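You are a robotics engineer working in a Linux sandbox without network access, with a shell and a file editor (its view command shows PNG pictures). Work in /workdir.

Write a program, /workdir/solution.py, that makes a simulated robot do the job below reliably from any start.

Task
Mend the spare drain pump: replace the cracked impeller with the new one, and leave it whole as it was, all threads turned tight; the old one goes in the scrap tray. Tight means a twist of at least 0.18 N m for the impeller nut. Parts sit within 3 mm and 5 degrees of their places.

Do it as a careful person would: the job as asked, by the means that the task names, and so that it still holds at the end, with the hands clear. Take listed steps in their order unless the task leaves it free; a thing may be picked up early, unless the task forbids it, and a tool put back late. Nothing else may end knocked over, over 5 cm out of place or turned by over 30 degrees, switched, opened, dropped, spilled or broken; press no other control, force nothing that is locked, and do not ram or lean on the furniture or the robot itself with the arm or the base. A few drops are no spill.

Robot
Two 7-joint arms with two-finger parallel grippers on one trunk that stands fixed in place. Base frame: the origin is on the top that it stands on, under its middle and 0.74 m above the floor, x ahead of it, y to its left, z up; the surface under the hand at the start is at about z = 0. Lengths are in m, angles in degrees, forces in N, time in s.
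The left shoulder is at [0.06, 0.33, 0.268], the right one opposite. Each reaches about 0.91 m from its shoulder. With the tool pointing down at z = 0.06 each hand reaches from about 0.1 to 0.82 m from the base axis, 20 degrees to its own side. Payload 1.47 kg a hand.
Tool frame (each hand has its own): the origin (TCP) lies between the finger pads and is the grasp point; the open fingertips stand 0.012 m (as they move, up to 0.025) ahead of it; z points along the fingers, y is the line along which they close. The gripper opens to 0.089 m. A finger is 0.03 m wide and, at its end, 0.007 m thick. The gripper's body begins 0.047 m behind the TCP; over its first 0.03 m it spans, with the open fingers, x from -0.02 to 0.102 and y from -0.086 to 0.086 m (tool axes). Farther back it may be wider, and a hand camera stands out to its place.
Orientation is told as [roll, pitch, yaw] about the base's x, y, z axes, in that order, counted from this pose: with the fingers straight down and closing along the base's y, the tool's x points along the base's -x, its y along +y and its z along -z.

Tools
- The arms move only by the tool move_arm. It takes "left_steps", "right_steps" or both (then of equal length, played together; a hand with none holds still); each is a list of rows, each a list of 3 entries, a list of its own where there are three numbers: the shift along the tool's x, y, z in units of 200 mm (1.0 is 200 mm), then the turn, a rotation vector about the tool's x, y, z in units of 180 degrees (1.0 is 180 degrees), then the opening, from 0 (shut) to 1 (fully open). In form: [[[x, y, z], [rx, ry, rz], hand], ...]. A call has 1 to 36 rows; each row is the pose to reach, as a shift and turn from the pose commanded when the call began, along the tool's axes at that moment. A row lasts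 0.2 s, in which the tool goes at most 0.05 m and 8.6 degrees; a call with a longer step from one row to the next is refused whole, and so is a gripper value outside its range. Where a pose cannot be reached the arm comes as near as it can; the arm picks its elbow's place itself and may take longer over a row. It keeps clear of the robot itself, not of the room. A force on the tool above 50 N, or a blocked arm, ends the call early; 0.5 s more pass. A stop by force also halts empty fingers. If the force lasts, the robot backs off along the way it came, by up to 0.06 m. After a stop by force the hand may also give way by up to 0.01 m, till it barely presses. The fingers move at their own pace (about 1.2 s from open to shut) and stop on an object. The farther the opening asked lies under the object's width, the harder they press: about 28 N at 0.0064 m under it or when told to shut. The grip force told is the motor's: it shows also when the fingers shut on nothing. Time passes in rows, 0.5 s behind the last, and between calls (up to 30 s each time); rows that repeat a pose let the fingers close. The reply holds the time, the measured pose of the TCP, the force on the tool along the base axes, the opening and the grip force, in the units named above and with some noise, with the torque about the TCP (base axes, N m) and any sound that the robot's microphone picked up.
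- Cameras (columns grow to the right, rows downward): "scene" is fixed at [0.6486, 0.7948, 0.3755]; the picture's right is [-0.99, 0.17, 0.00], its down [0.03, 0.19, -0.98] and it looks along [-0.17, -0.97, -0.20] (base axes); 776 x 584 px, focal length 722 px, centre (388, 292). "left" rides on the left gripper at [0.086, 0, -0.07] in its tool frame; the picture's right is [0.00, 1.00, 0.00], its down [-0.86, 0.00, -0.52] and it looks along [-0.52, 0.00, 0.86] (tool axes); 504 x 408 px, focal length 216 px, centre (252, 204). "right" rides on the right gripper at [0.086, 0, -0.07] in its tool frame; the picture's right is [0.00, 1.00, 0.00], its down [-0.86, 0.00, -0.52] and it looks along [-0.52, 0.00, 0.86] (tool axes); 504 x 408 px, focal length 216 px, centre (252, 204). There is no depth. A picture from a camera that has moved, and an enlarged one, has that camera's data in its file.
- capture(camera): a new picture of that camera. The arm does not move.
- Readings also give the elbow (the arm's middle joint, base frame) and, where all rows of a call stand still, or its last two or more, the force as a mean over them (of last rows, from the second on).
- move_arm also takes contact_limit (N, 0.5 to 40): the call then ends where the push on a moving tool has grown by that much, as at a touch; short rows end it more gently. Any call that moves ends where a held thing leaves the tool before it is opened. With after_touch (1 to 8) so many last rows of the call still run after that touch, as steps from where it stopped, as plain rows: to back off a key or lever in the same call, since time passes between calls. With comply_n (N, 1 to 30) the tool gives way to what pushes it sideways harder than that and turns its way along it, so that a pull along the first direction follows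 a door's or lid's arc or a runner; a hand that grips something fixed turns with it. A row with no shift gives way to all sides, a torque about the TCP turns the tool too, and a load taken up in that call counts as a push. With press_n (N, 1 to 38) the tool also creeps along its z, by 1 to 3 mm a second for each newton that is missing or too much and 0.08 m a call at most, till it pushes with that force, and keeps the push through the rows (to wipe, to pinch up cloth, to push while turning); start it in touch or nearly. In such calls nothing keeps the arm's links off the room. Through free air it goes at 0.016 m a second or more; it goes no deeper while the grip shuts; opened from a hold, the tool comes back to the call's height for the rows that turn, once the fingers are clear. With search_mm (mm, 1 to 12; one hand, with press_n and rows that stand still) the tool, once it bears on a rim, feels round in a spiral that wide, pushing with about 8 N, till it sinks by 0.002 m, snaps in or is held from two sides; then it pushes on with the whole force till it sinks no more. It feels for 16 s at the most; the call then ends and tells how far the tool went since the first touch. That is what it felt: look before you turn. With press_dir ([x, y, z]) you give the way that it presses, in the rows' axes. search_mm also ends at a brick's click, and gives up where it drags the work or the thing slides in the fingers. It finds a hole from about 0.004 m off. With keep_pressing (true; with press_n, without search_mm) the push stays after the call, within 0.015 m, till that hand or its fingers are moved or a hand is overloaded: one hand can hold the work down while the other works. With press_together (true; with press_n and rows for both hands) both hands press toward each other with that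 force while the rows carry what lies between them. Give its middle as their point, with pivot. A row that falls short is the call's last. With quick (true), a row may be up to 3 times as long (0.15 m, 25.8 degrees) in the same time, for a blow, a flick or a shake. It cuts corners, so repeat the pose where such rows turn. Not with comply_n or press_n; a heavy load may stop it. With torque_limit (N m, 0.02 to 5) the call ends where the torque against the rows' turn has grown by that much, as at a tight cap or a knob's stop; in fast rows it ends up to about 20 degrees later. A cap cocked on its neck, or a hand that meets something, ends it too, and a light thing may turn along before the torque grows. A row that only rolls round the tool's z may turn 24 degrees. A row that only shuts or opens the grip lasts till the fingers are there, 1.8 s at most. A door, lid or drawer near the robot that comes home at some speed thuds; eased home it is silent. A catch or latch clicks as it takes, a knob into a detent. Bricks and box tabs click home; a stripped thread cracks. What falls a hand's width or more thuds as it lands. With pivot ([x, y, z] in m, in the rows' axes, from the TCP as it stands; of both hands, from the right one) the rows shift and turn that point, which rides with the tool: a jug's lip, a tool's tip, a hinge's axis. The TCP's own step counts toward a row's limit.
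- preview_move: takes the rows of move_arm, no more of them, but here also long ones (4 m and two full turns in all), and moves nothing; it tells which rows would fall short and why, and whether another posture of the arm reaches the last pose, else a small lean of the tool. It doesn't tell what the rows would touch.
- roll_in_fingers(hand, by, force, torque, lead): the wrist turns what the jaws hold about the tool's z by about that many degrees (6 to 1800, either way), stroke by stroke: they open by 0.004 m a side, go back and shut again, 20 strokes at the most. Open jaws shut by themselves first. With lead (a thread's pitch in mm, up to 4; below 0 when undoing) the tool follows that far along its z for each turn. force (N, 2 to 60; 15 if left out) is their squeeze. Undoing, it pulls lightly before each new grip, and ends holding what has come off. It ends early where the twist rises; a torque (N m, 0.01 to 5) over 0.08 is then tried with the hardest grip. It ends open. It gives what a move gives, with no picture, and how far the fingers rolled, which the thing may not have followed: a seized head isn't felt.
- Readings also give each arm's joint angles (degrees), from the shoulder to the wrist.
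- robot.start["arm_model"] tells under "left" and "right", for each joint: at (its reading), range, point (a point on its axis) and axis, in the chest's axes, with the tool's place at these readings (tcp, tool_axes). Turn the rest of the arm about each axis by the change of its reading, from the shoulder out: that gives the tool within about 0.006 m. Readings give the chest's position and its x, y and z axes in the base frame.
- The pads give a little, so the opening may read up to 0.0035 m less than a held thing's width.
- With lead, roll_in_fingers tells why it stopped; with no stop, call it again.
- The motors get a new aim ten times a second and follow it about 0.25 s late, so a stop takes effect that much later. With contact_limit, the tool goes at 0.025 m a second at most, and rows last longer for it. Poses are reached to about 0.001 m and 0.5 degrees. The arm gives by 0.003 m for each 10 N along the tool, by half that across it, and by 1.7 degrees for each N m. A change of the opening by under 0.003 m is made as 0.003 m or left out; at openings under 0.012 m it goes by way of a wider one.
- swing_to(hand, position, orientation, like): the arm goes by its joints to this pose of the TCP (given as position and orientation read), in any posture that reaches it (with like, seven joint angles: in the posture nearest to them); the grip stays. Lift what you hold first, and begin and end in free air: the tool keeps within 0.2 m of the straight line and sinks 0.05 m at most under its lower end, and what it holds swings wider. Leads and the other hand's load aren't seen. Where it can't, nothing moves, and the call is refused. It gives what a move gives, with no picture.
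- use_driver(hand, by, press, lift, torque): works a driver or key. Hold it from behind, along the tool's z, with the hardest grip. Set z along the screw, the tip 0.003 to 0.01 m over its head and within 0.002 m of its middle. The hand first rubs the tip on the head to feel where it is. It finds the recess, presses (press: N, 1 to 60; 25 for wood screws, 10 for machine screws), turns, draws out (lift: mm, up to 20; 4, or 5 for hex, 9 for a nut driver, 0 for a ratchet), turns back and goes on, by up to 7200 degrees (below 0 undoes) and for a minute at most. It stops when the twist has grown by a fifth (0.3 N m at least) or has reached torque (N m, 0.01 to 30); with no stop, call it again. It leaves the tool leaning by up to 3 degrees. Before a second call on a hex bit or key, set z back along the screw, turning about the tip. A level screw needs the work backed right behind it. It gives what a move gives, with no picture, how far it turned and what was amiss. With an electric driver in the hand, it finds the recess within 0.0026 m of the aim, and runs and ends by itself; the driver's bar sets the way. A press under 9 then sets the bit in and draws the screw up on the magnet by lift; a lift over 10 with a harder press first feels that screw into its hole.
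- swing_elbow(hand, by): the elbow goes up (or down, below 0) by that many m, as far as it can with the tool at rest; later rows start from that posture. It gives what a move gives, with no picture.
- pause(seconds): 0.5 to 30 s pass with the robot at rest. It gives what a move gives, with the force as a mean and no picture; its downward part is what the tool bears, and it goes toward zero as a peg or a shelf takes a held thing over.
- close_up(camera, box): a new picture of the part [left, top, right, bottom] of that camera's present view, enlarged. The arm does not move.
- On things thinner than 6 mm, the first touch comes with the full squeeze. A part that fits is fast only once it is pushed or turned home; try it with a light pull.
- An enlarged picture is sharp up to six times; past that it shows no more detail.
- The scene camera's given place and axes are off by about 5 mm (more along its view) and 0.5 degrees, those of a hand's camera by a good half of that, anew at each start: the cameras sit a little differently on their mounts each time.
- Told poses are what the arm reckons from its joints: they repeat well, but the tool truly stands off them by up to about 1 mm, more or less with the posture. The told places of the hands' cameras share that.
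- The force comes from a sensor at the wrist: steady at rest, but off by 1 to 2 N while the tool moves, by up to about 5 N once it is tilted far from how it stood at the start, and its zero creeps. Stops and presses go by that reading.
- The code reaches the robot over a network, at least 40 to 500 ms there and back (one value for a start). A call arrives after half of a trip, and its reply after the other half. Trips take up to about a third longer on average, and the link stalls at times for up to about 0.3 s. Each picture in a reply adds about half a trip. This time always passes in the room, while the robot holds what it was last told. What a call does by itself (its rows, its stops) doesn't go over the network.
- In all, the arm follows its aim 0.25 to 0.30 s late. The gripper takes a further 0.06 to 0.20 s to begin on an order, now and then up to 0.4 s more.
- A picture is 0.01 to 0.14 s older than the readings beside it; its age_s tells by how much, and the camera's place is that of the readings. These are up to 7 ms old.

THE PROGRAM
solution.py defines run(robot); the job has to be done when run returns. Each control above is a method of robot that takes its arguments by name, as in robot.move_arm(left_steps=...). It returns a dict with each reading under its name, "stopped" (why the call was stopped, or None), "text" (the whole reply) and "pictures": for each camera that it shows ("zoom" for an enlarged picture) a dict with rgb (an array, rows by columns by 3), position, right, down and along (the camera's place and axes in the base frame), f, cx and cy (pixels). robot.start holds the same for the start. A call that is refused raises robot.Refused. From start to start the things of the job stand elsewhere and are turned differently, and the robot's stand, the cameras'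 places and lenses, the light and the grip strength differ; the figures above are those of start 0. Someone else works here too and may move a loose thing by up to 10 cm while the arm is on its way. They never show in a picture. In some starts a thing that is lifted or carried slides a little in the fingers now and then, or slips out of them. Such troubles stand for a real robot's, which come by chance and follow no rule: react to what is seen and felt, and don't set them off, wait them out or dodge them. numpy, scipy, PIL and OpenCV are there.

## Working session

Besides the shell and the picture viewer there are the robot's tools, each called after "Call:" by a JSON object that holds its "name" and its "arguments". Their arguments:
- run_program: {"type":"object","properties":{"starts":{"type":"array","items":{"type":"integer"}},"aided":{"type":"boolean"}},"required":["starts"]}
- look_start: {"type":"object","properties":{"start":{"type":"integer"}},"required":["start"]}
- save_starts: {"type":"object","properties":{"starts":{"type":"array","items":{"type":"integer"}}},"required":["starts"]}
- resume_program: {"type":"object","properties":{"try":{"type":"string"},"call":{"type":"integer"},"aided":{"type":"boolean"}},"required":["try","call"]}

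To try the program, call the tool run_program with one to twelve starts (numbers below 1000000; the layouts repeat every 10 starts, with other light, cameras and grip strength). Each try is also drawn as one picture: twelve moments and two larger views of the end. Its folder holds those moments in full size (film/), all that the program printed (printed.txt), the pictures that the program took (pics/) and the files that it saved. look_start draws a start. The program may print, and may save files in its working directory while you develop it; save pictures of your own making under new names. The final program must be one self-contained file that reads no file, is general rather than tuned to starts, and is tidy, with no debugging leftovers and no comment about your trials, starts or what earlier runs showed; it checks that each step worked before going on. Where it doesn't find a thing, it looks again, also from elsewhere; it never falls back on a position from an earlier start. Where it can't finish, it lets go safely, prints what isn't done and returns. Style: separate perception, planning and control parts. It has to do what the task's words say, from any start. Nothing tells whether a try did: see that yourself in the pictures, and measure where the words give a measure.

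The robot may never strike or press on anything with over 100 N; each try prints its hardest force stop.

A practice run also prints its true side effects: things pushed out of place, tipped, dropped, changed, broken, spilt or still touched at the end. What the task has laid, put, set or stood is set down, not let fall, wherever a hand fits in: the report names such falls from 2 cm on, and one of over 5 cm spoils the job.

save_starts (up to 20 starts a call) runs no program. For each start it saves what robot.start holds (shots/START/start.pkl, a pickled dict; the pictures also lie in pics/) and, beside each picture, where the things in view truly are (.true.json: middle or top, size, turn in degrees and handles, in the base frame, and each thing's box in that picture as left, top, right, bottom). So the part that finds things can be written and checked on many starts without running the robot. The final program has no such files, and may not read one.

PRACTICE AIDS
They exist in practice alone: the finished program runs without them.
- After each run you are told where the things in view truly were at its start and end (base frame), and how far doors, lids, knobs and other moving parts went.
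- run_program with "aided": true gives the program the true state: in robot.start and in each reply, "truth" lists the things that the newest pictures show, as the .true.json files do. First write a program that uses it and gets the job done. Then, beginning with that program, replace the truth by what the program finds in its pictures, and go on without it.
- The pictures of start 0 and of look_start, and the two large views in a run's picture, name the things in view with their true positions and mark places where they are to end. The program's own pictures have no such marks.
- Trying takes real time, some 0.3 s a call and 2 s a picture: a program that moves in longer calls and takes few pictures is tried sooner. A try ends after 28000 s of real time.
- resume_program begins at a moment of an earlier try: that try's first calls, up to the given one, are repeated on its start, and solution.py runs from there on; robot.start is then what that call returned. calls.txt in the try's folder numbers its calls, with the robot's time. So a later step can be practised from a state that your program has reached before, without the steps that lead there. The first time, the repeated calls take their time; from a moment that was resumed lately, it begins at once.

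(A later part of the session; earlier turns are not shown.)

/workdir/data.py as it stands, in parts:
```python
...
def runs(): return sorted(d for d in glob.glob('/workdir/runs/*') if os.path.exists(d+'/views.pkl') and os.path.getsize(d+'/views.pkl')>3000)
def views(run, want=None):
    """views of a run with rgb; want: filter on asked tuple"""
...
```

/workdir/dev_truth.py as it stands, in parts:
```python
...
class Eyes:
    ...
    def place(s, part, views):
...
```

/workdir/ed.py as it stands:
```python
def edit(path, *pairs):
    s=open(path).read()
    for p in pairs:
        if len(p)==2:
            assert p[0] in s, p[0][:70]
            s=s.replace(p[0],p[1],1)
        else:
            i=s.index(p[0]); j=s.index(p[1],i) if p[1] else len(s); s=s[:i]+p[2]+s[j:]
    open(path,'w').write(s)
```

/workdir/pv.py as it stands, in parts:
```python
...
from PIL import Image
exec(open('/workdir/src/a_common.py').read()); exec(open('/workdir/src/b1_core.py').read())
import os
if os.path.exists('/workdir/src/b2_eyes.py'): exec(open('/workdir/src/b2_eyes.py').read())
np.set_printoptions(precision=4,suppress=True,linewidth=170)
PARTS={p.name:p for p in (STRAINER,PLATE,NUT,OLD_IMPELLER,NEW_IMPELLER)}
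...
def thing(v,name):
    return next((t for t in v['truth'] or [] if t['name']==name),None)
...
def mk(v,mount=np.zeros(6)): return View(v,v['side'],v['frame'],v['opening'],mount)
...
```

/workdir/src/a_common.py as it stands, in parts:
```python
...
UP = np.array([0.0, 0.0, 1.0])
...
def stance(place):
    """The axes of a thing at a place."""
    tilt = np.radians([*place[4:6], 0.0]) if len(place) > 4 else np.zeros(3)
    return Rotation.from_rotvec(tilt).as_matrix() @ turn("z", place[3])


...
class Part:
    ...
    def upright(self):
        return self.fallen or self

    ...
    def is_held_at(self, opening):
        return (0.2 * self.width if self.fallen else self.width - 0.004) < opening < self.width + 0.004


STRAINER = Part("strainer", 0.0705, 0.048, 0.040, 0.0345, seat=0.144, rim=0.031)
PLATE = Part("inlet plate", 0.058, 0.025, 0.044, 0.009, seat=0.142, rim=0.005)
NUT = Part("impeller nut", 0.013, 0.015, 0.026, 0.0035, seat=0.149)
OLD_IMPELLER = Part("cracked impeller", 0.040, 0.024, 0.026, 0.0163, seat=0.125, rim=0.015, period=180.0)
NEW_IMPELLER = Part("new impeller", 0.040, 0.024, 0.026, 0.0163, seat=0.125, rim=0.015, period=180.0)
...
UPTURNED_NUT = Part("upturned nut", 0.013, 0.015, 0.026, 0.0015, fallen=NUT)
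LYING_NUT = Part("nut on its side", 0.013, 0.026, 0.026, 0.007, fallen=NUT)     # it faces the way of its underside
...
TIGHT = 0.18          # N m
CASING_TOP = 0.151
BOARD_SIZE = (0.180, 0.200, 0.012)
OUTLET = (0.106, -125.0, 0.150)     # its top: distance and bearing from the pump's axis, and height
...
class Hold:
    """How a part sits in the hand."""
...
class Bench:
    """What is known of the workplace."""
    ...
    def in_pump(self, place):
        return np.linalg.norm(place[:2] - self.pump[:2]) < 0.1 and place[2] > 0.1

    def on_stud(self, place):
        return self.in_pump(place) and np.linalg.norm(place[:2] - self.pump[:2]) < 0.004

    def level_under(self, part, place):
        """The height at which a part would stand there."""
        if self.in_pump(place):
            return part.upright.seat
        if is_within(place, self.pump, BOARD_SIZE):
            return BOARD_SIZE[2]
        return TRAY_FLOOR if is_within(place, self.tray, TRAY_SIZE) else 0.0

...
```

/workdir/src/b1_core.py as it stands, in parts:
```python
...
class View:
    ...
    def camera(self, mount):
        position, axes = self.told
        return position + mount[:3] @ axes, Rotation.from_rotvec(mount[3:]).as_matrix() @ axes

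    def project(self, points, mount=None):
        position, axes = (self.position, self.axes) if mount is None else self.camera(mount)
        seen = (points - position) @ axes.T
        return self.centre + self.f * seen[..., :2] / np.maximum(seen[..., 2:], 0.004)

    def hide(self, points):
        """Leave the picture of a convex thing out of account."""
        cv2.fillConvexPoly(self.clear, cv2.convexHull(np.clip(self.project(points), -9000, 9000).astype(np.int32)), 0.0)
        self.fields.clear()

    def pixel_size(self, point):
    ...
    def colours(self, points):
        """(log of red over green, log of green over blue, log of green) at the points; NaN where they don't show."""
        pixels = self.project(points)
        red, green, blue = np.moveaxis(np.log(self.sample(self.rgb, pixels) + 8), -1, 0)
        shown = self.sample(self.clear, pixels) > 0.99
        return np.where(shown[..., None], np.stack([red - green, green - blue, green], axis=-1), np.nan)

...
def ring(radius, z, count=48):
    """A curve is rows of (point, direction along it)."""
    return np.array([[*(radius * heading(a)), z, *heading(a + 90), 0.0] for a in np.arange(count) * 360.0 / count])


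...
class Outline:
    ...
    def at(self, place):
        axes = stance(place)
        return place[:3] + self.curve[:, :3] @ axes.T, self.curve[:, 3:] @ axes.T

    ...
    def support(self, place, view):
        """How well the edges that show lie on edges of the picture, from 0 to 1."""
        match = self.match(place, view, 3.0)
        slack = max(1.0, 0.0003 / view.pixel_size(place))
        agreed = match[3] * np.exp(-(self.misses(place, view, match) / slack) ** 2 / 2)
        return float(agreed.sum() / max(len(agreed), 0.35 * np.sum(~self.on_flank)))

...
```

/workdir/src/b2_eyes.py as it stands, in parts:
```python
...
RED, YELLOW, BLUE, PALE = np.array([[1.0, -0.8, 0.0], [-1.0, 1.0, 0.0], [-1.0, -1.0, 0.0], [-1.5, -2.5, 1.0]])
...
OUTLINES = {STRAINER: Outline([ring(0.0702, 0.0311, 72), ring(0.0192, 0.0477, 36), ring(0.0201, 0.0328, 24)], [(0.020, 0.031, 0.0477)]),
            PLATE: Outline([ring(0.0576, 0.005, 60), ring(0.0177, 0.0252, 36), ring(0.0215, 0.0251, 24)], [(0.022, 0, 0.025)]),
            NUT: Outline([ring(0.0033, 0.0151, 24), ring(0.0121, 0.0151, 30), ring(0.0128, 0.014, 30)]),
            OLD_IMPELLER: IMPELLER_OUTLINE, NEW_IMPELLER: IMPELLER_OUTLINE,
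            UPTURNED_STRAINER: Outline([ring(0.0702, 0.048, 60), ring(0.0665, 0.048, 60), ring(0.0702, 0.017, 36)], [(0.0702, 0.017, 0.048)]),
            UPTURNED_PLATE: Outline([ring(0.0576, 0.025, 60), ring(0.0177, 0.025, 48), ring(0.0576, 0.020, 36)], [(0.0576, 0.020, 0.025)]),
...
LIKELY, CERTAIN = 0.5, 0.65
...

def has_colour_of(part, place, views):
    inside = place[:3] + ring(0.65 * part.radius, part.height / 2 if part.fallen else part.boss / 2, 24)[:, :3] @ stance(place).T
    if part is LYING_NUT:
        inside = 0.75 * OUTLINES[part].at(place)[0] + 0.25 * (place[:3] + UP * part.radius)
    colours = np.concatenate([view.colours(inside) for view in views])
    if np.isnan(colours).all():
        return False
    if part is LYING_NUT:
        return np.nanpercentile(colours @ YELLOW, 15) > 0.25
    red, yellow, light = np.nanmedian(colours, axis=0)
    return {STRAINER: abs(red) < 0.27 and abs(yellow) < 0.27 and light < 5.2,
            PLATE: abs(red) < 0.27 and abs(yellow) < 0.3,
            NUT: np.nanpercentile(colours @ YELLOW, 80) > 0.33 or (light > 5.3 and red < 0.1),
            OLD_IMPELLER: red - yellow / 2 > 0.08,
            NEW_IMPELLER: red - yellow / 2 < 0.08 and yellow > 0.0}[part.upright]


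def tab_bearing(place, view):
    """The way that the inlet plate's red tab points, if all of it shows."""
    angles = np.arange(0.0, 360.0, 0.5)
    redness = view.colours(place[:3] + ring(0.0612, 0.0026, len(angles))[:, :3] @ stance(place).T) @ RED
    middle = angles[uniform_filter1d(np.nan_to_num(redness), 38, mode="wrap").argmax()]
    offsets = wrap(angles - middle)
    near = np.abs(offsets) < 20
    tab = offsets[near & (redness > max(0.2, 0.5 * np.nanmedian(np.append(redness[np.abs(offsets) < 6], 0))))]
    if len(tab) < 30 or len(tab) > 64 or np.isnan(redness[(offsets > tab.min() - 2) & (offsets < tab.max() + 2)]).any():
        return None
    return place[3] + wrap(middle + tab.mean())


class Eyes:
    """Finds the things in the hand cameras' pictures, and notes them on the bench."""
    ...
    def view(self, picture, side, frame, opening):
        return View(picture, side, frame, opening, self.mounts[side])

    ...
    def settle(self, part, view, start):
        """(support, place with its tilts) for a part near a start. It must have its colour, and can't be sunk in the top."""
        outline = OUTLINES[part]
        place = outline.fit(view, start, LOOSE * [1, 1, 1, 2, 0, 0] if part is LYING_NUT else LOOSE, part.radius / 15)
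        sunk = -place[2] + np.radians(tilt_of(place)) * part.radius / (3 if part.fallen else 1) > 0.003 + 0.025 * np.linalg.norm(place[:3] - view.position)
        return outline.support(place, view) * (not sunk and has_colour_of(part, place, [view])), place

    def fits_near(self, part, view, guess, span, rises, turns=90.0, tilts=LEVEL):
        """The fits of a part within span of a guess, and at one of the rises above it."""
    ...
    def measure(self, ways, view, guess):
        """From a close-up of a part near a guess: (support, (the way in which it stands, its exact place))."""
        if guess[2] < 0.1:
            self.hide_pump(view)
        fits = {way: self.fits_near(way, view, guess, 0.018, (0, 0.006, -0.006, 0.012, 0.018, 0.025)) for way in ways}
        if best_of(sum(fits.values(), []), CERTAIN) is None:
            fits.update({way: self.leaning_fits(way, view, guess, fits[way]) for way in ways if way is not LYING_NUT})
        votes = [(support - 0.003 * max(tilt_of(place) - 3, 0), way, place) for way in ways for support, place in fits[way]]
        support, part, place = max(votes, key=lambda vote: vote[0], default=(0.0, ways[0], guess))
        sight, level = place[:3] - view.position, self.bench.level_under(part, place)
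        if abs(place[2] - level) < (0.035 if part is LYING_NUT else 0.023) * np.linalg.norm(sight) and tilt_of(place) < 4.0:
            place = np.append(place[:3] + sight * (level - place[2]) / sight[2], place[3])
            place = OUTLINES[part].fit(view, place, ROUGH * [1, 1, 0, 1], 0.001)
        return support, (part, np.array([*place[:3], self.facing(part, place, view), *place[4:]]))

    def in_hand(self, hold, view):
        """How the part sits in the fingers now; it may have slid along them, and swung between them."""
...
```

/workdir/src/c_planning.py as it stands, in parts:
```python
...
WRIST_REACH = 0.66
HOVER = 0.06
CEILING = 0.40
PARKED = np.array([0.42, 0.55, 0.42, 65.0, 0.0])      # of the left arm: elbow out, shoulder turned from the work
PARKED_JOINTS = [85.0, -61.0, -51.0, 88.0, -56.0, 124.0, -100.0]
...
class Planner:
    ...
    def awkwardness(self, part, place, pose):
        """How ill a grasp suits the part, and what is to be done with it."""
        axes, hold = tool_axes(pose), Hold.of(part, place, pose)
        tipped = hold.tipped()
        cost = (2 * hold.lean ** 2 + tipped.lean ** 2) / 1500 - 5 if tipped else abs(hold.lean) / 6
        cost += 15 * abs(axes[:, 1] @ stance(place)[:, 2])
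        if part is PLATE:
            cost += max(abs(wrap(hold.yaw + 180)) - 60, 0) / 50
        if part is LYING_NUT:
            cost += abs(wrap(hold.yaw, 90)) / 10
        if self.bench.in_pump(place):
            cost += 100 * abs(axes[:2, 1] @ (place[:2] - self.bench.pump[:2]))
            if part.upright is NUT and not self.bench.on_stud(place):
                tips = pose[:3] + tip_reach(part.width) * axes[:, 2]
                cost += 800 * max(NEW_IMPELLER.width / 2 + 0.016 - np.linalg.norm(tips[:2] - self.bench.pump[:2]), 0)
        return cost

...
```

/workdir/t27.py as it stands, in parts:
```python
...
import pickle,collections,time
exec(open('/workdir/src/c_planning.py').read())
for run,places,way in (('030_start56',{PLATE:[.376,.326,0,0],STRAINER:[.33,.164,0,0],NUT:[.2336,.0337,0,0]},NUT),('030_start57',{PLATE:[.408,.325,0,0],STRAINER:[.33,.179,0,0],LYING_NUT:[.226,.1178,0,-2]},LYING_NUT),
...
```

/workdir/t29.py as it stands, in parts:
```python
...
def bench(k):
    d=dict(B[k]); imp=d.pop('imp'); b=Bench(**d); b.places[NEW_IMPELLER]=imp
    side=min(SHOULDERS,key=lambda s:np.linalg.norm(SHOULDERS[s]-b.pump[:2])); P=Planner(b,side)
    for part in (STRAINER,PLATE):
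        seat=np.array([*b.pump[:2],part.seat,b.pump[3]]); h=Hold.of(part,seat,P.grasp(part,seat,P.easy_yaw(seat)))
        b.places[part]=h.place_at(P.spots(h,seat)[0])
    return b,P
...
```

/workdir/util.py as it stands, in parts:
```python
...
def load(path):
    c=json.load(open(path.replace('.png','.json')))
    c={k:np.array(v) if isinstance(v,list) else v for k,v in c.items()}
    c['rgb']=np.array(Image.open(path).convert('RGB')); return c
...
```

View /workdir/pics/s1.png

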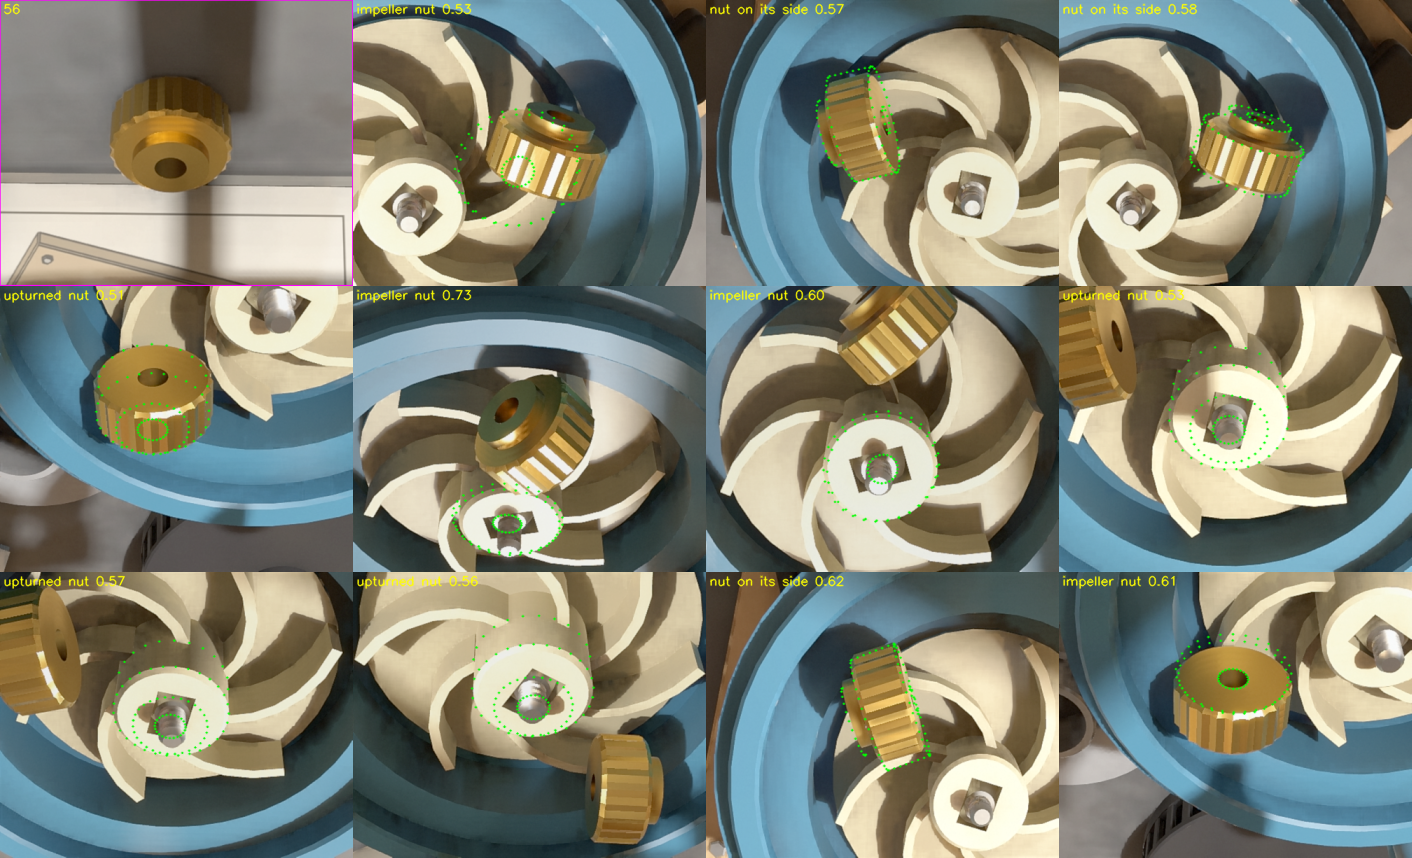

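```bash
cd /workdir && cat > t25.py <<'E'
from pv import *
import sys,glob,pickle,time
def stats(view,p):
    out=[]
    for r,z in ((0.0085,0.002),(0.0115,0.006),(0.012,0.009)):
        d=view.colours(p[:3]+ring(r,z,36)[:,:3])@YELLOW; out+=list(np.nanpercentile(d,[50,80,90]))
    return out
T=[]
for r in data.runs():
    n=os.path.basename(r)
    if int(n[:3])<17: continue
    try: V=data.views(r,lambda a:a[0] in('near','measure','in_hand') and 'nut' in str(a[1]))
    except Exception as e: continue
    for v in V:
        t=thing(v,'impeller nut') if v.get('truth') else None; view=mk(v,v.get('mount',np.zeros(6)))
        if t and t['tilt']<10: p=np.array(t['centre'])-UP*0.008
        elif not t and v['asked'][0][0]=='measure' and n[:3]=='025' and n[-2:]!='42': p=v['asked'][0][2]
        else: continue
        if np.isfinite(view.colours(p[None,:3]+UP*0.01)).all(): T.append(stats(view,p)+[int(n[-2:])])
A=np.array(T); print(len(A)); print(np.percentile(A,[0,1,3,10,50],axis=0).round(2)); print(A[np.argsort(A[:,4])[:8]].round(2))
F=[stats(mk(v,v['mount']),v['result'][2]) for v in data.views('031_start58',lambda a:a[0]=='measure' and 'nut' in a[1])[3:] if v['result'][0]>.5 and np.linalg.norm(v['result'][2][:2]-[.13,.03])<0.015]
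print(np.array(F).round(2))
E
python3 t25.py 2>&1 | tail -22
```

```text
Traceback (most recent call last):
  File "/workdir/t25.py", line 19, in <module>
    if np.isfinite(view.colours(p[None,:3]+UP*0.01)).all(): T.append(stats(view,p)+[int(n[-2:])])
                                                                                    ~~~^^^^^^^^
ValueError: invalid literal for int() with base 10: 't3'
```

```bash
cd /workdir && sed -i "s/int(n\[-2:\])\]/int(n.split('start')[1])]/" t25.py && python3 t25.py 2>&1 | tail -22
```

```text
298
[[ 0.03  0.03  0.04  0.03  0.15  0.21  0.02  0.2   0.26  1.  ]
 [ 0.14  0.44  0.47  0.11  0.36  0.43  0.06  0.4   0.44  1.  ]
 [ 0.21  0.48  0.53  0.15  0.43  0.48  0.18  0.42  0.48  2.  ]
 [ 0.41  0.53  0.56  0.26  0.49  0.53  0.31  0.5   0.53  6.  ]
 [ 0.51  0.61  0.68  0.49  0.57  0.64  0.5   0.57  0.62 35.  ]]
[[ 0.14  0.15  0.15  0.14  0.15  0.23  0.14  0.2   0.26 58.  ]
 [ 0.14  0.15  0.15  0.14  0.16  0.21  0.14  0.2   0.28 58.  ]
 [ 0.21  0.57  1.24  0.03  0.36  0.6   0.02  0.29  0.59  3.  ]
 [ 0.35  0.49  0.83  0.24  0.36  0.41  0.28  0.41  0.51 60.  ]
 [ 0.43  0.52  0.6   0.21  0.4   0.43  0.29  0.41  0.45 34.  ]
 [ 0.42  0.44  0.55  0.33  0.41  0.44  0.32  0.41  0.45 59.  ]
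 [ 0.28  0.52  0.57  0.18  0.41  0.54  0.35  0.57  0.65 28.  ]
 [ 0.41  0.61  0.69  0.3   0.42  0.48  0.3   0.41  0.5  48.  ]]
[[0.17 0.53 0.55 0.15 0.24 0.47 0.2  0.27 0.47]
 [0.1  0.14 0.17 0.11 0.23 0.26 0.13 0.22 0.28]
 [0.14 0.16 0.17 0.15 0.2  0.21 0.14 0.15 0.16]
 [0.15 0.26 0.27 0.15 0.23 0.26 0.14 0.19 0.2 ]
 [0.16 0.18 0.21 0.16 0.2  0.22 0.16 0.17 0.22]]
```

```bash
cd /workdir && cat > e3.py <<'E'
from ed import edit
edit('src/b1_core.py',
('''        cv2.fillConvexPoly(self.clear, cv2.convexHull(np.clip(self.project(points), -9000, 9000).astype(np.int32)), 0.0)
        self.fields.clear()
''','''        depth = (points - self.position) @ self.axes[2] - 0.01
        ahead = depth > 0
        share = depth[ahead, None] / (depth[ahead, None] - depth[~ahead])
        cuts = points[ahead, None] + share[..., None] * (points[~ahead] - points[ahead, None])
        if ahead.any():
            pixels = self.project(np.vstack([points[ahead], cuts.reshape(-1, 3)]))
            cv2.fillConvexPoly(self.clear, cv2.convexHull(np.clip(pixels, -30000, 30000).astype(np.int32)), 0.0)
            self.fields.clear()
'''),
('"""Leave the picture of a convex thing out of account."""','"""Leave a convex thing out of account, as far as it lies ahead of the camera."""'))
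edit('src/b2_eyes.py',
("def has_colour_of(","def tab_bearing(",'''def has_colour_of(part, place, views):
    radius, z = (0.0115, 0.006) if part.upright is NUT else (0.65 * part.radius, (part.height if part.fallen else part.boss) / 2)
    inside = place[:3] + ring(radius, z, 36)[:, :3] @ stance(place).T
    if part is LYING_NUT:
        inside = 0.75 * OUTLINES[part].at(place)[0] + 0.25 * (place[:3] + UP * part.radius)
    colours = np.concatenate([view.colours(inside) for view in views])
    if np.isnan(colours).all():
        return False
    red, yellow, light = np.nanmedian(colours, axis=0)
    return {STRAINER: abs(red) < 0.27 and abs(yellow) < 0.27 and light < 5.2,
            PLATE: abs(red) < 0.27 and abs(yellow) < 0.3,
            NUT: np.nanpercentile(colours @ YELLOW, 30 if part is LYING_NUT else 85) > 0.31,
            OLD_IMPELLER: red - yellow / 2 > 0.08,
            NEW_IMPELLER: red - yellow / 2 < 0.08 and yellow > 0.0}[part.upright]


'''),
("(0, 0.006, -0.006, 0.012, 0.018, 0.025)","(0, 0.006, -0.006, 0.012, 0.018, 0.025, -0.012)"))
edit('src/a_common.py',
("return (0.2 * self.width if","return (0.35 * self.width if"),
("""            return part.upright.seat
""","""            return VANE_TOP if part.upright is NUT and not self.on_stud(place) else part.upright.seat
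"""),
("CASING_TOP = 0.151\n","VANE_TOP = 0.139\nCASING_TOP = 0.151\n"))
edit('src/c_planning.py',
("cost += 800 * max(NEW_IMPELLER.width / 2 + 0.016 - np.linalg.norm(tips[:2] - self.bench.pump[:2]), 0)",
 "cost += 800 * abs(np.linalg.norm(tips[:2] - self.bench.pump[:2]) - BESIDE_HUB)"),
("HOVER = 0.06\n","HOVER = 0.06\nBESIDE_HUB = 0.029     # this far from the pump's axis the fingers miss both the impeller's hub and the casing\n"))
E
python3 e3.py; cat > t34.py <<'E'
from pv import *
import pickle,sys,glob
# all logged nut measures with truth, measured again
for r in sorted(glob.glob('runs/029*')+glob.glob('runs/03[01]*'))[int(sys.argv[1])::2]:
    r=os.path.basename(r); out=[]
    for v in data.views(r,lambda a:a[0]=='measure' and 'nut' in a[1])[:16]:
        t=thing(v,'impeller nut'); a=v['asked'][0]
        if not t: continue
        e=Eyes(Bench(**pickle.loads(v['bench']))); view=mk(v,v['mount']); c=np.array(t['centre'])
        s,(w,p)=e.measure(NUT.ways if a[3]>1 else [NUT],view,a[2]); err=np.linalg.norm(p[:3]+UP*w.height/2-c)*1000
        way=NUT if t['tilt']<45 else UPTURNED_NUT if t['tilt']>135 else LYING_NUT; near=np.linalg.norm(a[2][:2]-c[:2])<0.025
        out.append(f"{s:.2f}"+('' if w is way and err<6 and s>LIKELY else f"(miss)" if s<=LIKELY and near else '-' if s<=LIKELY else f"(BAD {w.name[:3]} {err:.0f} d{np.linalg.norm(c-view.position):.2f})"))
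    print(r,*out,flush=True)
E
(python3 t34.py 0 > o0.txt 2>&1 & python3 t34.py 1 > o1.txt 2>&1; wait); cat o0.txt o1.txt
```

```text
029_start53 0.86 0.91 0.78 0.78 0.60 0.65 0.91 0.84
029_start60 0.87 0.93 0.88 0.73 0.85 0.89
030_start55 0.87 0.92
030_start57 0.92 0.55 0.34- 0.00- 0.69 0.00- 0.36- 0.77
031_start55 0.87 0.90 0.82 0.92 0.82
031_start57 0.92 0.66 0.69 0.63 0.21- 0.00- 0.76 0.69 0.67 0.00- 0.00- 0.76 0.67 0.58 0.00- 0.00-
029_start58 0.90 0.96 0.00- 0.90 0.89 0.69(BAD upt 8 d0.20) 0.81 0.73 0.73 0.74 0.74 0.76 0.72 0.76 0.74 0.74
029_start70 0.88 0.86 0.80 0.89 0.73 0.85 0.92
030_start56 0.91 0.83
030_start58 0.91 0.95 0.68(BAD imp 20 d0.20) 0.75 0.69 0.74 0.77 0.94 0.00(miss) 0.00(miss)
031_start56 0.90
031_start58 0.90 0.96 0.86 0.68 0.00- 0.00- 0.85 0.71 0.73(BAD imp 24 d0.18) 0.82 0.33- 0.48- 0.46- 0.44- 0.20- 0.00-
```

```bash
cd /workdir && cat > t35.py <<'E'
from pv import *
import pickle,sys,glob
Z=[]
for r in sorted(glob.glob('runs/02[4-9]*')+glob.glob('runs/03[01]*')):
    r=os.path.basename(r)
    for v in data.views(r,lambda a:a[0]=='measure' and 'nut' in a[1]):
        a=v['asked'][0]
        if abs(a[2][2]-0.149)>1e-4 or (len(a)>3 and a[3]>1): continue
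        b=Bench(pump=a[2]*[1,1,0,1]); view=mk(v,v['mount']); s,p=max(Eyes(b).fits_near(NUT,view,a[2],0.018,(0,0.006,-0.006)),key=lambda f:f[0]); Z.append((s,p[2]))
Z=np.array(Z); print(len(Z)); print(np.percentile(Z,[0,5,50,95,100],axis=0))
E
python3 t35.py
```

```text
56
[[0.     0.1485]
 [0.8327 0.1488]
 [0.8842 0.1493]
 [0.9242 0.1497]
 [0.9348 0.15  ]]
```

```bash
cd /workdir && sed -i 's/; Z.append((s,p\[2\]))/; Z.append((s,p[2])); s<0.6 and print(r,s,thing(v,"impeller nut"),v.get("result"))/' t35.py && python3 t35.py | cut -c1-300 && cat > e3.py <<'E'
from ed import edit
edit('src/b2_eyes.py',
('''It must have its colour, and can't be sunk in the top."""''','''It must have its colour, and can't be sunk in the top or the hub."""'''),
("        return outline.support(place, view) * (not sunk","""        if part.upright is NUT and self.bench.in_pump(place):
            sunk = place[2] < NUT.seat - 0.003 and np.linalg.norm(place[:2] - self.bench.pump[:2]) < 0.016
        return outline.support(place, view) * (not sunk"""))
E
python3 e3.py; cat t10.py | head -30; cat t12.py | head -30; cat t15.py | head -30
```

```text
027_start57 0.0 None None
56
[[0.     0.1485]
 [0.8327 0.1488]
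 [0.8842 0.1493]
 [0.9242 0.1497]
 [0.9348 0.15  ]]
from pv import *
import time,sys,pickle
M=pickle.load(open('mounts.pkl','rb')); out={}
for r in data.runs()[4:]:
    V=data.views(r); e=Eyes(Bench()); mkv=lambda v:e.view(v,v['side'],v['frame'],v['opening'])
    assert e.survey([mkv(v) for v in V if v['asked'][0][0]=='survey'])
    s=thing(V[8],'pump strainer'); tp=np.array([*s['centre'][:2],0,s['yaw']-90.]); m=M[os.path.basename(r)]; line=r[-2:]; st=[]
    for part in (STRAINER,PLATE):
        vs=[v for v in V if v['asked'][0]==('sight',part.name)][:4]
        if not vs: continue
        e.sight_pump(part,[mkv(v) for v in vs]); mm=e.mounts[vs[0]['side']]
        line+=f" | ax {np.round((e.bench.pump[:2]-tp[:2]-m[6:8])*1000,1)} {wrap(e.bench.pump[3]-tp[3]):.1f} dm {np.round((mm[:3]-m[:3])*1000,1)}"
        st.append((pickle.dumps(e.bench),dict(e.mounts)))
    out[os.path.basename(r)]=st; print(line,flush=True)
pickle.dump(out,open('states.pkl','wb'))
from pv import *
import time,sys,pickle
ST=pickle.load(open('states.pkl','rb')); M=pickle.load(open('mounts.pkl','rb')); rows={}; bad=[]
for r in data.runs()[4:]:
    name=os.path.basename(r)
    if name not in ST: continue
    V=data.views(r,lambda a:a[0] in sys.argv[1:]); b,mounts=ST[name][-1]; e=Eyes(pickle.loads(b)); e.mounts=mounts
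    for v in V:
        a=v['asked'][0]; part=PARTS[a[1]]; view=e.view(v,v['side'],v['frame'],v['opening']); tp=true_place(v,part); t0=time.time(); lean=0
        if a[0]=='measure': p=e.measure(part,view,a[2].copy())
        else:
            p=h=e.in_hand(Hold(part,*a[2:]),view)
            if h: p=np.append(view.frame[0]+view.frame[1]@h.offset,h.yaw+bearing(view.frame[1][:,1])-90); lean=h.lean-a[4]
        s=1
        if tp is not None and thing(v,NAMES[part])['tilt']>90: tp=None
        if p is None or tp is None:
            print(name[-2:],v['file'][-14:],a[:2],'truth',tp,'found',p,round(s,2))
            if tp is not None: bad.append((view,part,tp,name[-2:]+v['file'][-14:]))
            continue
        d=view.frame[1].T@(p[:3]-tp[:3]-M[name][6:]) if a[0]=='in_hand' else p[:3]-tp[:3]-M[name][6:]
        row=[*d*1000,wrap(p[3]-tp[3],part.period) if part in(PLATE,NEW_IMPELLER) else 0,lean,s,time.time()-t0]
        rows.setdefault((a[0],part.name,'low' if tp[2]<0.1 else 'high'),[]).append(row)
        if np.abs(row[:3]).max()>2.5 or abs(row[3])>2.5 or abs(row[4])>3 or s<0.5: bad.append((view,part,p,name[-2:]+v['file'][-14:])); print(name[-2:],v['file'][-14:],a[:2],np.round(row,1))
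for k,R in sorted(rows.items()): R=np.array(R); print(*k,len(R),'mean',R.mean(0).round(2),'sd',R[:,:5].std(0).round(2),'min s',R[:,5].min().round(2))
if bad: grid([draw(v,[(OUTLINES[pt],p,(0,255,0))]) for v,pt,p,_ in bad[:15]],out=f'pics/s_{sys.argv[1]}.png',cols=5,scale=0.78,labels=[b[3] for b in bad[:15]])
from pv import *
import time,sys,pickle
ST=pickle.load(open('states.pkl','rb')); M=pickle.load(open('mounts.pkl','rb')); rows={}; bad=[]
for r in data.runs()[4:][int(sys.argv[1])::2]:
    name=os.path.basename(r)
    if name not in ST: continue
    V=data.views(r,lambda a:a[0] in ('tray','locate')); b,mounts=ST[name][-1]
    for v in V:
        a=v['asked'][0]
        if a[0]=='survey': continue
        e=Eyes(pickle.loads(b)); e.mounts=mounts
        if a[0]=='tray':
            t=thing(v,'scrap tray inside'); old=e.bench.tray.copy(); e.bench.tray=old+[0.05,-0.05,0,0]; e.find_tray(e.view(v,v['side'],v['frame'],v['opening']))
            print(name[-2:],'tray',np.round((e.bench.tray[:2]-t['top'][:2])*1000),round(wrap(e.bench.tray[3]-t['yaw']+90,180)),end=' | ')
        for part in ([PARTS[a[1]]] if a[0]=='locate' else [STRAINER,PLATE,NUT,NEW_IMPELLER]):
            e.bench.places={p:true_place(v,p) for p in NAMES if p is not part and true_place(v,p) is not None}
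            view=e.view(v,v['side'],v['frame'],v['opening']); tp=true_place(v,part); t0=time.time()
            S=e.suspects(part,view); d=[np.linalg.norm(s[:3]-tp[:3]) for s in S] if tp is not None else []
            rank=next((k for k,x in enumerate(d) if x<0.015),None)
            vis=tp is not None and np.isfinite(view.colours(tp[:3]+ring(part.radius,part.height/2,12)[:,:3])[:,0]).mean()
            print(part.name[:6],f'{rank}/{len(S)}',f'v{vis:.1f}',f'{time.time()-t0:.1f}s',end=' | ')
            if rank is None and vis>0.6: bad.append((view,part,tp,name[-2:]+v['file'][-14:]+part.name))
        print(flush=True)
if bad: grid([draw(v,[(OUTLINES[pt],p,(0,255,0))]) for v,pt,p,_ in bad[:12]],out=f'pics/s{sys.argv[1]}.png',cols=4,scale=1,labels=[b[3] for b in bad[:12]])
```

```bash
cd /workdir && cat > t36.py <<'E'
# regression: ordinary measure / in_hand views
from pv import *
import pickle,sys,glob
B=pickle.load(open('benches.pkl','rb')); S={}
for r in sorted(sum([glob.glob('runs/'+p+'*') for p in sys.argv[2:]],[]))[int(sys.argv[1])::2]:
    r=os.path.basename(r); d=B[int(r[-1])]
    for v in data.views(r,lambda a:a[0] in('measure','in_hand')):
        a=v['asked'][0]
        if a[1] not in PARTS or 'mount' not in v or (a[0]=='measure' and len(a)>3 and a[3]>1): continue
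        part=PARTS[a[1]]; e=Eyes(Bench(d['pump'],d['tray'],d['leaflet'])); view=mk(v,v['mount'])
        if a[0]=='measure': s=e.measure([part],view,a[2].copy())[0]
        else: s=1.0*(e.in_hand(Hold(part,*a[2:]),view) is not None)
        S.setdefault((a[0],part.name),[]).append(s)
        if s<0.55: print(r,v['file'][-13:],a[:2],round(s,2),v.get('result',[None])[0])
for k,x in sorted(S.items()): print(*k,len(x),np.percentile(x,[0,10,50]).round(2))
E
(python3 t36.py 0 024 025 029 031 > o0.txt 2>&1 & python3 t36.py 1 024 025 029 031 > o1.txt 2>&1; wait); cat o0.txt o1.txt | cut -c1-150
```

```text
024_start35 /170_zoom.png ('measure', 'new impeller') 0.2 None
025_start45 /262_zoom.png ('measure', 'strainer') 0.14 None
in_hand cracked impeller 20 [1. 1. 1.]
in_hand impeller nut 42 [1. 1. 1.]
in_hand inlet plate 39 [1. 1. 1.]
in_hand new impeller 28 [1. 1. 1.]
in_hand strainer 39 [1. 1. 1.]
measure cracked impeller 16 [0.66 0.67 0.71]
measure impeller nut 28 [0.82 0.85 0.89]
measure inlet plate 29 [0.76 0.8  0.85]
measure new impeller 29 [0.2  0.7  0.78]
measure strainer 32 [0.14 0.75 0.79]
025_start42 /222_zoom.png ('measure', 'impeller nut') 0.0 None
025_start42 /232_zoom.png ('measure', 'impeller nut') 0.0 None
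025_start42 /233_zoom.png ('measure', 'impeller nut') 0.0 None
025_start42 /238_zoom.png ('measure', 'impeller nut') 0.0 None
025_start42 /240_zoom.png ('measure', 'impeller nut') 0.0 None
025_start42 /248_zoom.png ('measure', 'impeller nut') 0.48 None
025_start42 /263_zoom.png ('measure', 'impeller nut') 0.0 None
025_start42 /264_zoom.png ('measure', 'impeller nut') 0.0 None
025_start42 /265_zoom.png ('measure', 'impeller nut') 0.0 None
025_start42 /269_zoom.png ('measure', 'impeller nut') 0.0 None
025_start42 /271_zoom.png ('measure', 'impeller nut') 0.0 None
025_start42 /287_zoom.png ('measure', 'impeller nut') 0.0 None
025_start42 /293_zoom.png ('measure', 'impeller nut') 0.41 None
025_start42 /294_zoom.png ('measure', 'impeller nut') 0.0 None
025_start42 /299_zoom.png ('measure', 'impeller nut') 0.0 None
025_start42 /303_zoom.png ('measure', 'impeller nut') 0.46 None
025_start42 /318_zoom.png ('measure', 'impeller nut') 0.38 None
025_start42 /319_zoom.png ('measure', 'impeller nut') 0.0 None
025_start42 /320_zoom.png ('measure', 'impeller nut') 0.0 None
025_start42 /324_zoom.png ('measure', 'impeller nut') 0.0 None
025_start42 /325_zoom.png ('measure', 'impeller nut') 0.0 None
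025_start42 /327_zoom.png ('measure', 'impeller nut') 0.0 None
025_start42 /328_zoom.png ('measure', 'impeller nut') 0.0 None
025_start42 /333_zoom.png ('measure', 'impeller nut') 0.0 None
025_start42 /338_zoom.png ('measure', 'impeller nut') 0.0 None
025_start42 /347_zoom.png ('measure', 'impeller nut') 0.0 None
025_start42 /352_zoom.png ('measure', 'impeller nut') 0.0 None
025_start42 /358_zoom.png ('measure', 'impeller nut') 0.0 None
025_start42 /359_zoom.png ('measure', 'impeller nut') 0.0 None
025_start42 /363_zoom.png ('measure', 'impeller nut') 0.49 None
025_start42 /378_zoom.png ('measure', 'impeller nut') 0.4 None
025_start42 /379_zoom.png ('measure', 'impeller nut') 0.0 None
025_start42 /380_zoom.png ('measure', 'impeller nut') 0.0 None
025_start42 /384_zoom.png ('measure', 'impeller nut') 0.0 None
025_start42 /386_zoom.png ('measure', 'impeller nut') 0.0 None
025_start42 /390_zoom.png ('measure', 'impeller nut') 0.0 None
025_start42 /395_zoom.png ('measure', 'impeller nut') 0.0 None
025_start42 /405_zoom.png ('measure', 'impeller nut') 0.0 None
025_start42 /410_zoom.png ('measure', 'impeller nut') 0.0 None
025_start42 /411_zoom.png ('measure', 'impeller nut') 0.0 None
025_start42 /419_zoom.png ('measure', 'impeller nut') 0.48 None
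025_start42 /434_zoom.png ('measure', 'impeller nut') 0.0 None
025_start42 /438_zoom.png ('measure', 'impeller nut') 0.0 None
025_start46 /235_zoom.png ('in_hand', 'inlet plate') 0.0 None
029_start58 /189_zoom.png ('measure', 'impeller nut') 0.0 0.0
in_hand cracked impeller 20 [1. 1. 1.]
in_hand impeller nut 35 [1. 1. 1.]
in_hand inlet plate 33 [0. 1. 1.]
in_hand new impeller 22 [1. 1. 1.]
in_hand strainer 34 [1. 1. 1.]
measure cracked impeller 16 [0.69 0.71 0.74]
measure impeller nut 69 [0. 0. 0.]
measure inlet plate 24 [0.77 0.8  0.84]
measure new impeller 23 [0.74 0.8  0.82]
measure strainer 28 [0.79 0.8  0.82]
```

```bash
cd /workdir && ls && wc -l src/*.py && cat build.sh tort.sh && ls keep
```

```text
acc.pkl
benches.pkl
build.sh
cal.py
cols.pkl
data.py
dev_drop.py
dev_eyes.py
dev_log.py
dev_t.py
dev_torture.py
dev_truth.py
e1.py
e2.py
e3.py
ed.py
exp.py
exp_tail.py
keep
kin.py
kin0.py
last.sh
lg.py
lib0.py
mock.py
mounts.pkl
o0.txt
o1.txt
o10.txt
o12.txt
pics
pv.py
runs
sheet.py
shots
slips.py
solution.py
src
start0
states.pkl
t1.py
t10.py
t11.py
t12.py
t13.py
t14.py
t15.py
t16.py
t17.py
t18.py
t19.py
t2.py
t20.py
t21.py
t22.py
t23.py
t24.py
t25.py
t26.py
t27.py
t28.py
t29.py
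t3.py
t30.py
t31.py
t32.py
t33.py
t34.py
t35.py
t36.py
t4.py
t5.py
t6.py
t7.py
t8.py
t9.py
tort.sh
util.py
  218 src/a_common.py
  264 src/b1_core.py
  351 src/b2_eyes.py
  255 src/c_planning.py
  199 src/d_control.py
  523 src/e_job.py
 1810 total
#!/bin/bash
# build.sh log|final [extra dev file]
cd /workdir
S="src/a_common.py src/b1_core.py src/b2_eyes.py src/c_planning.py src/d_control.py src/e_job.py"
case $1 in
log) cat $S dev_log.py dev_eyes.py $2 > solution.py;;
final) cat $S > solution.py;;
esac
python3 -m pyflakes solution.py 2>/dev/null; python3 -c "import solution"; wc -l solution.py
#!/bin/bash
# tort.sh 'lambda rng: {...}'
cd /workdir; python3 - "$1" <<'PY'
import sys; open('/workdir/dev_t.py','w').write(open('/workdir/dev_torture.py').read().replace('_DROPS_',sys.argv[1]))
PY
./build.sh log dev_t.py
solution_v1_log.py
src_v1
src_v2a
```

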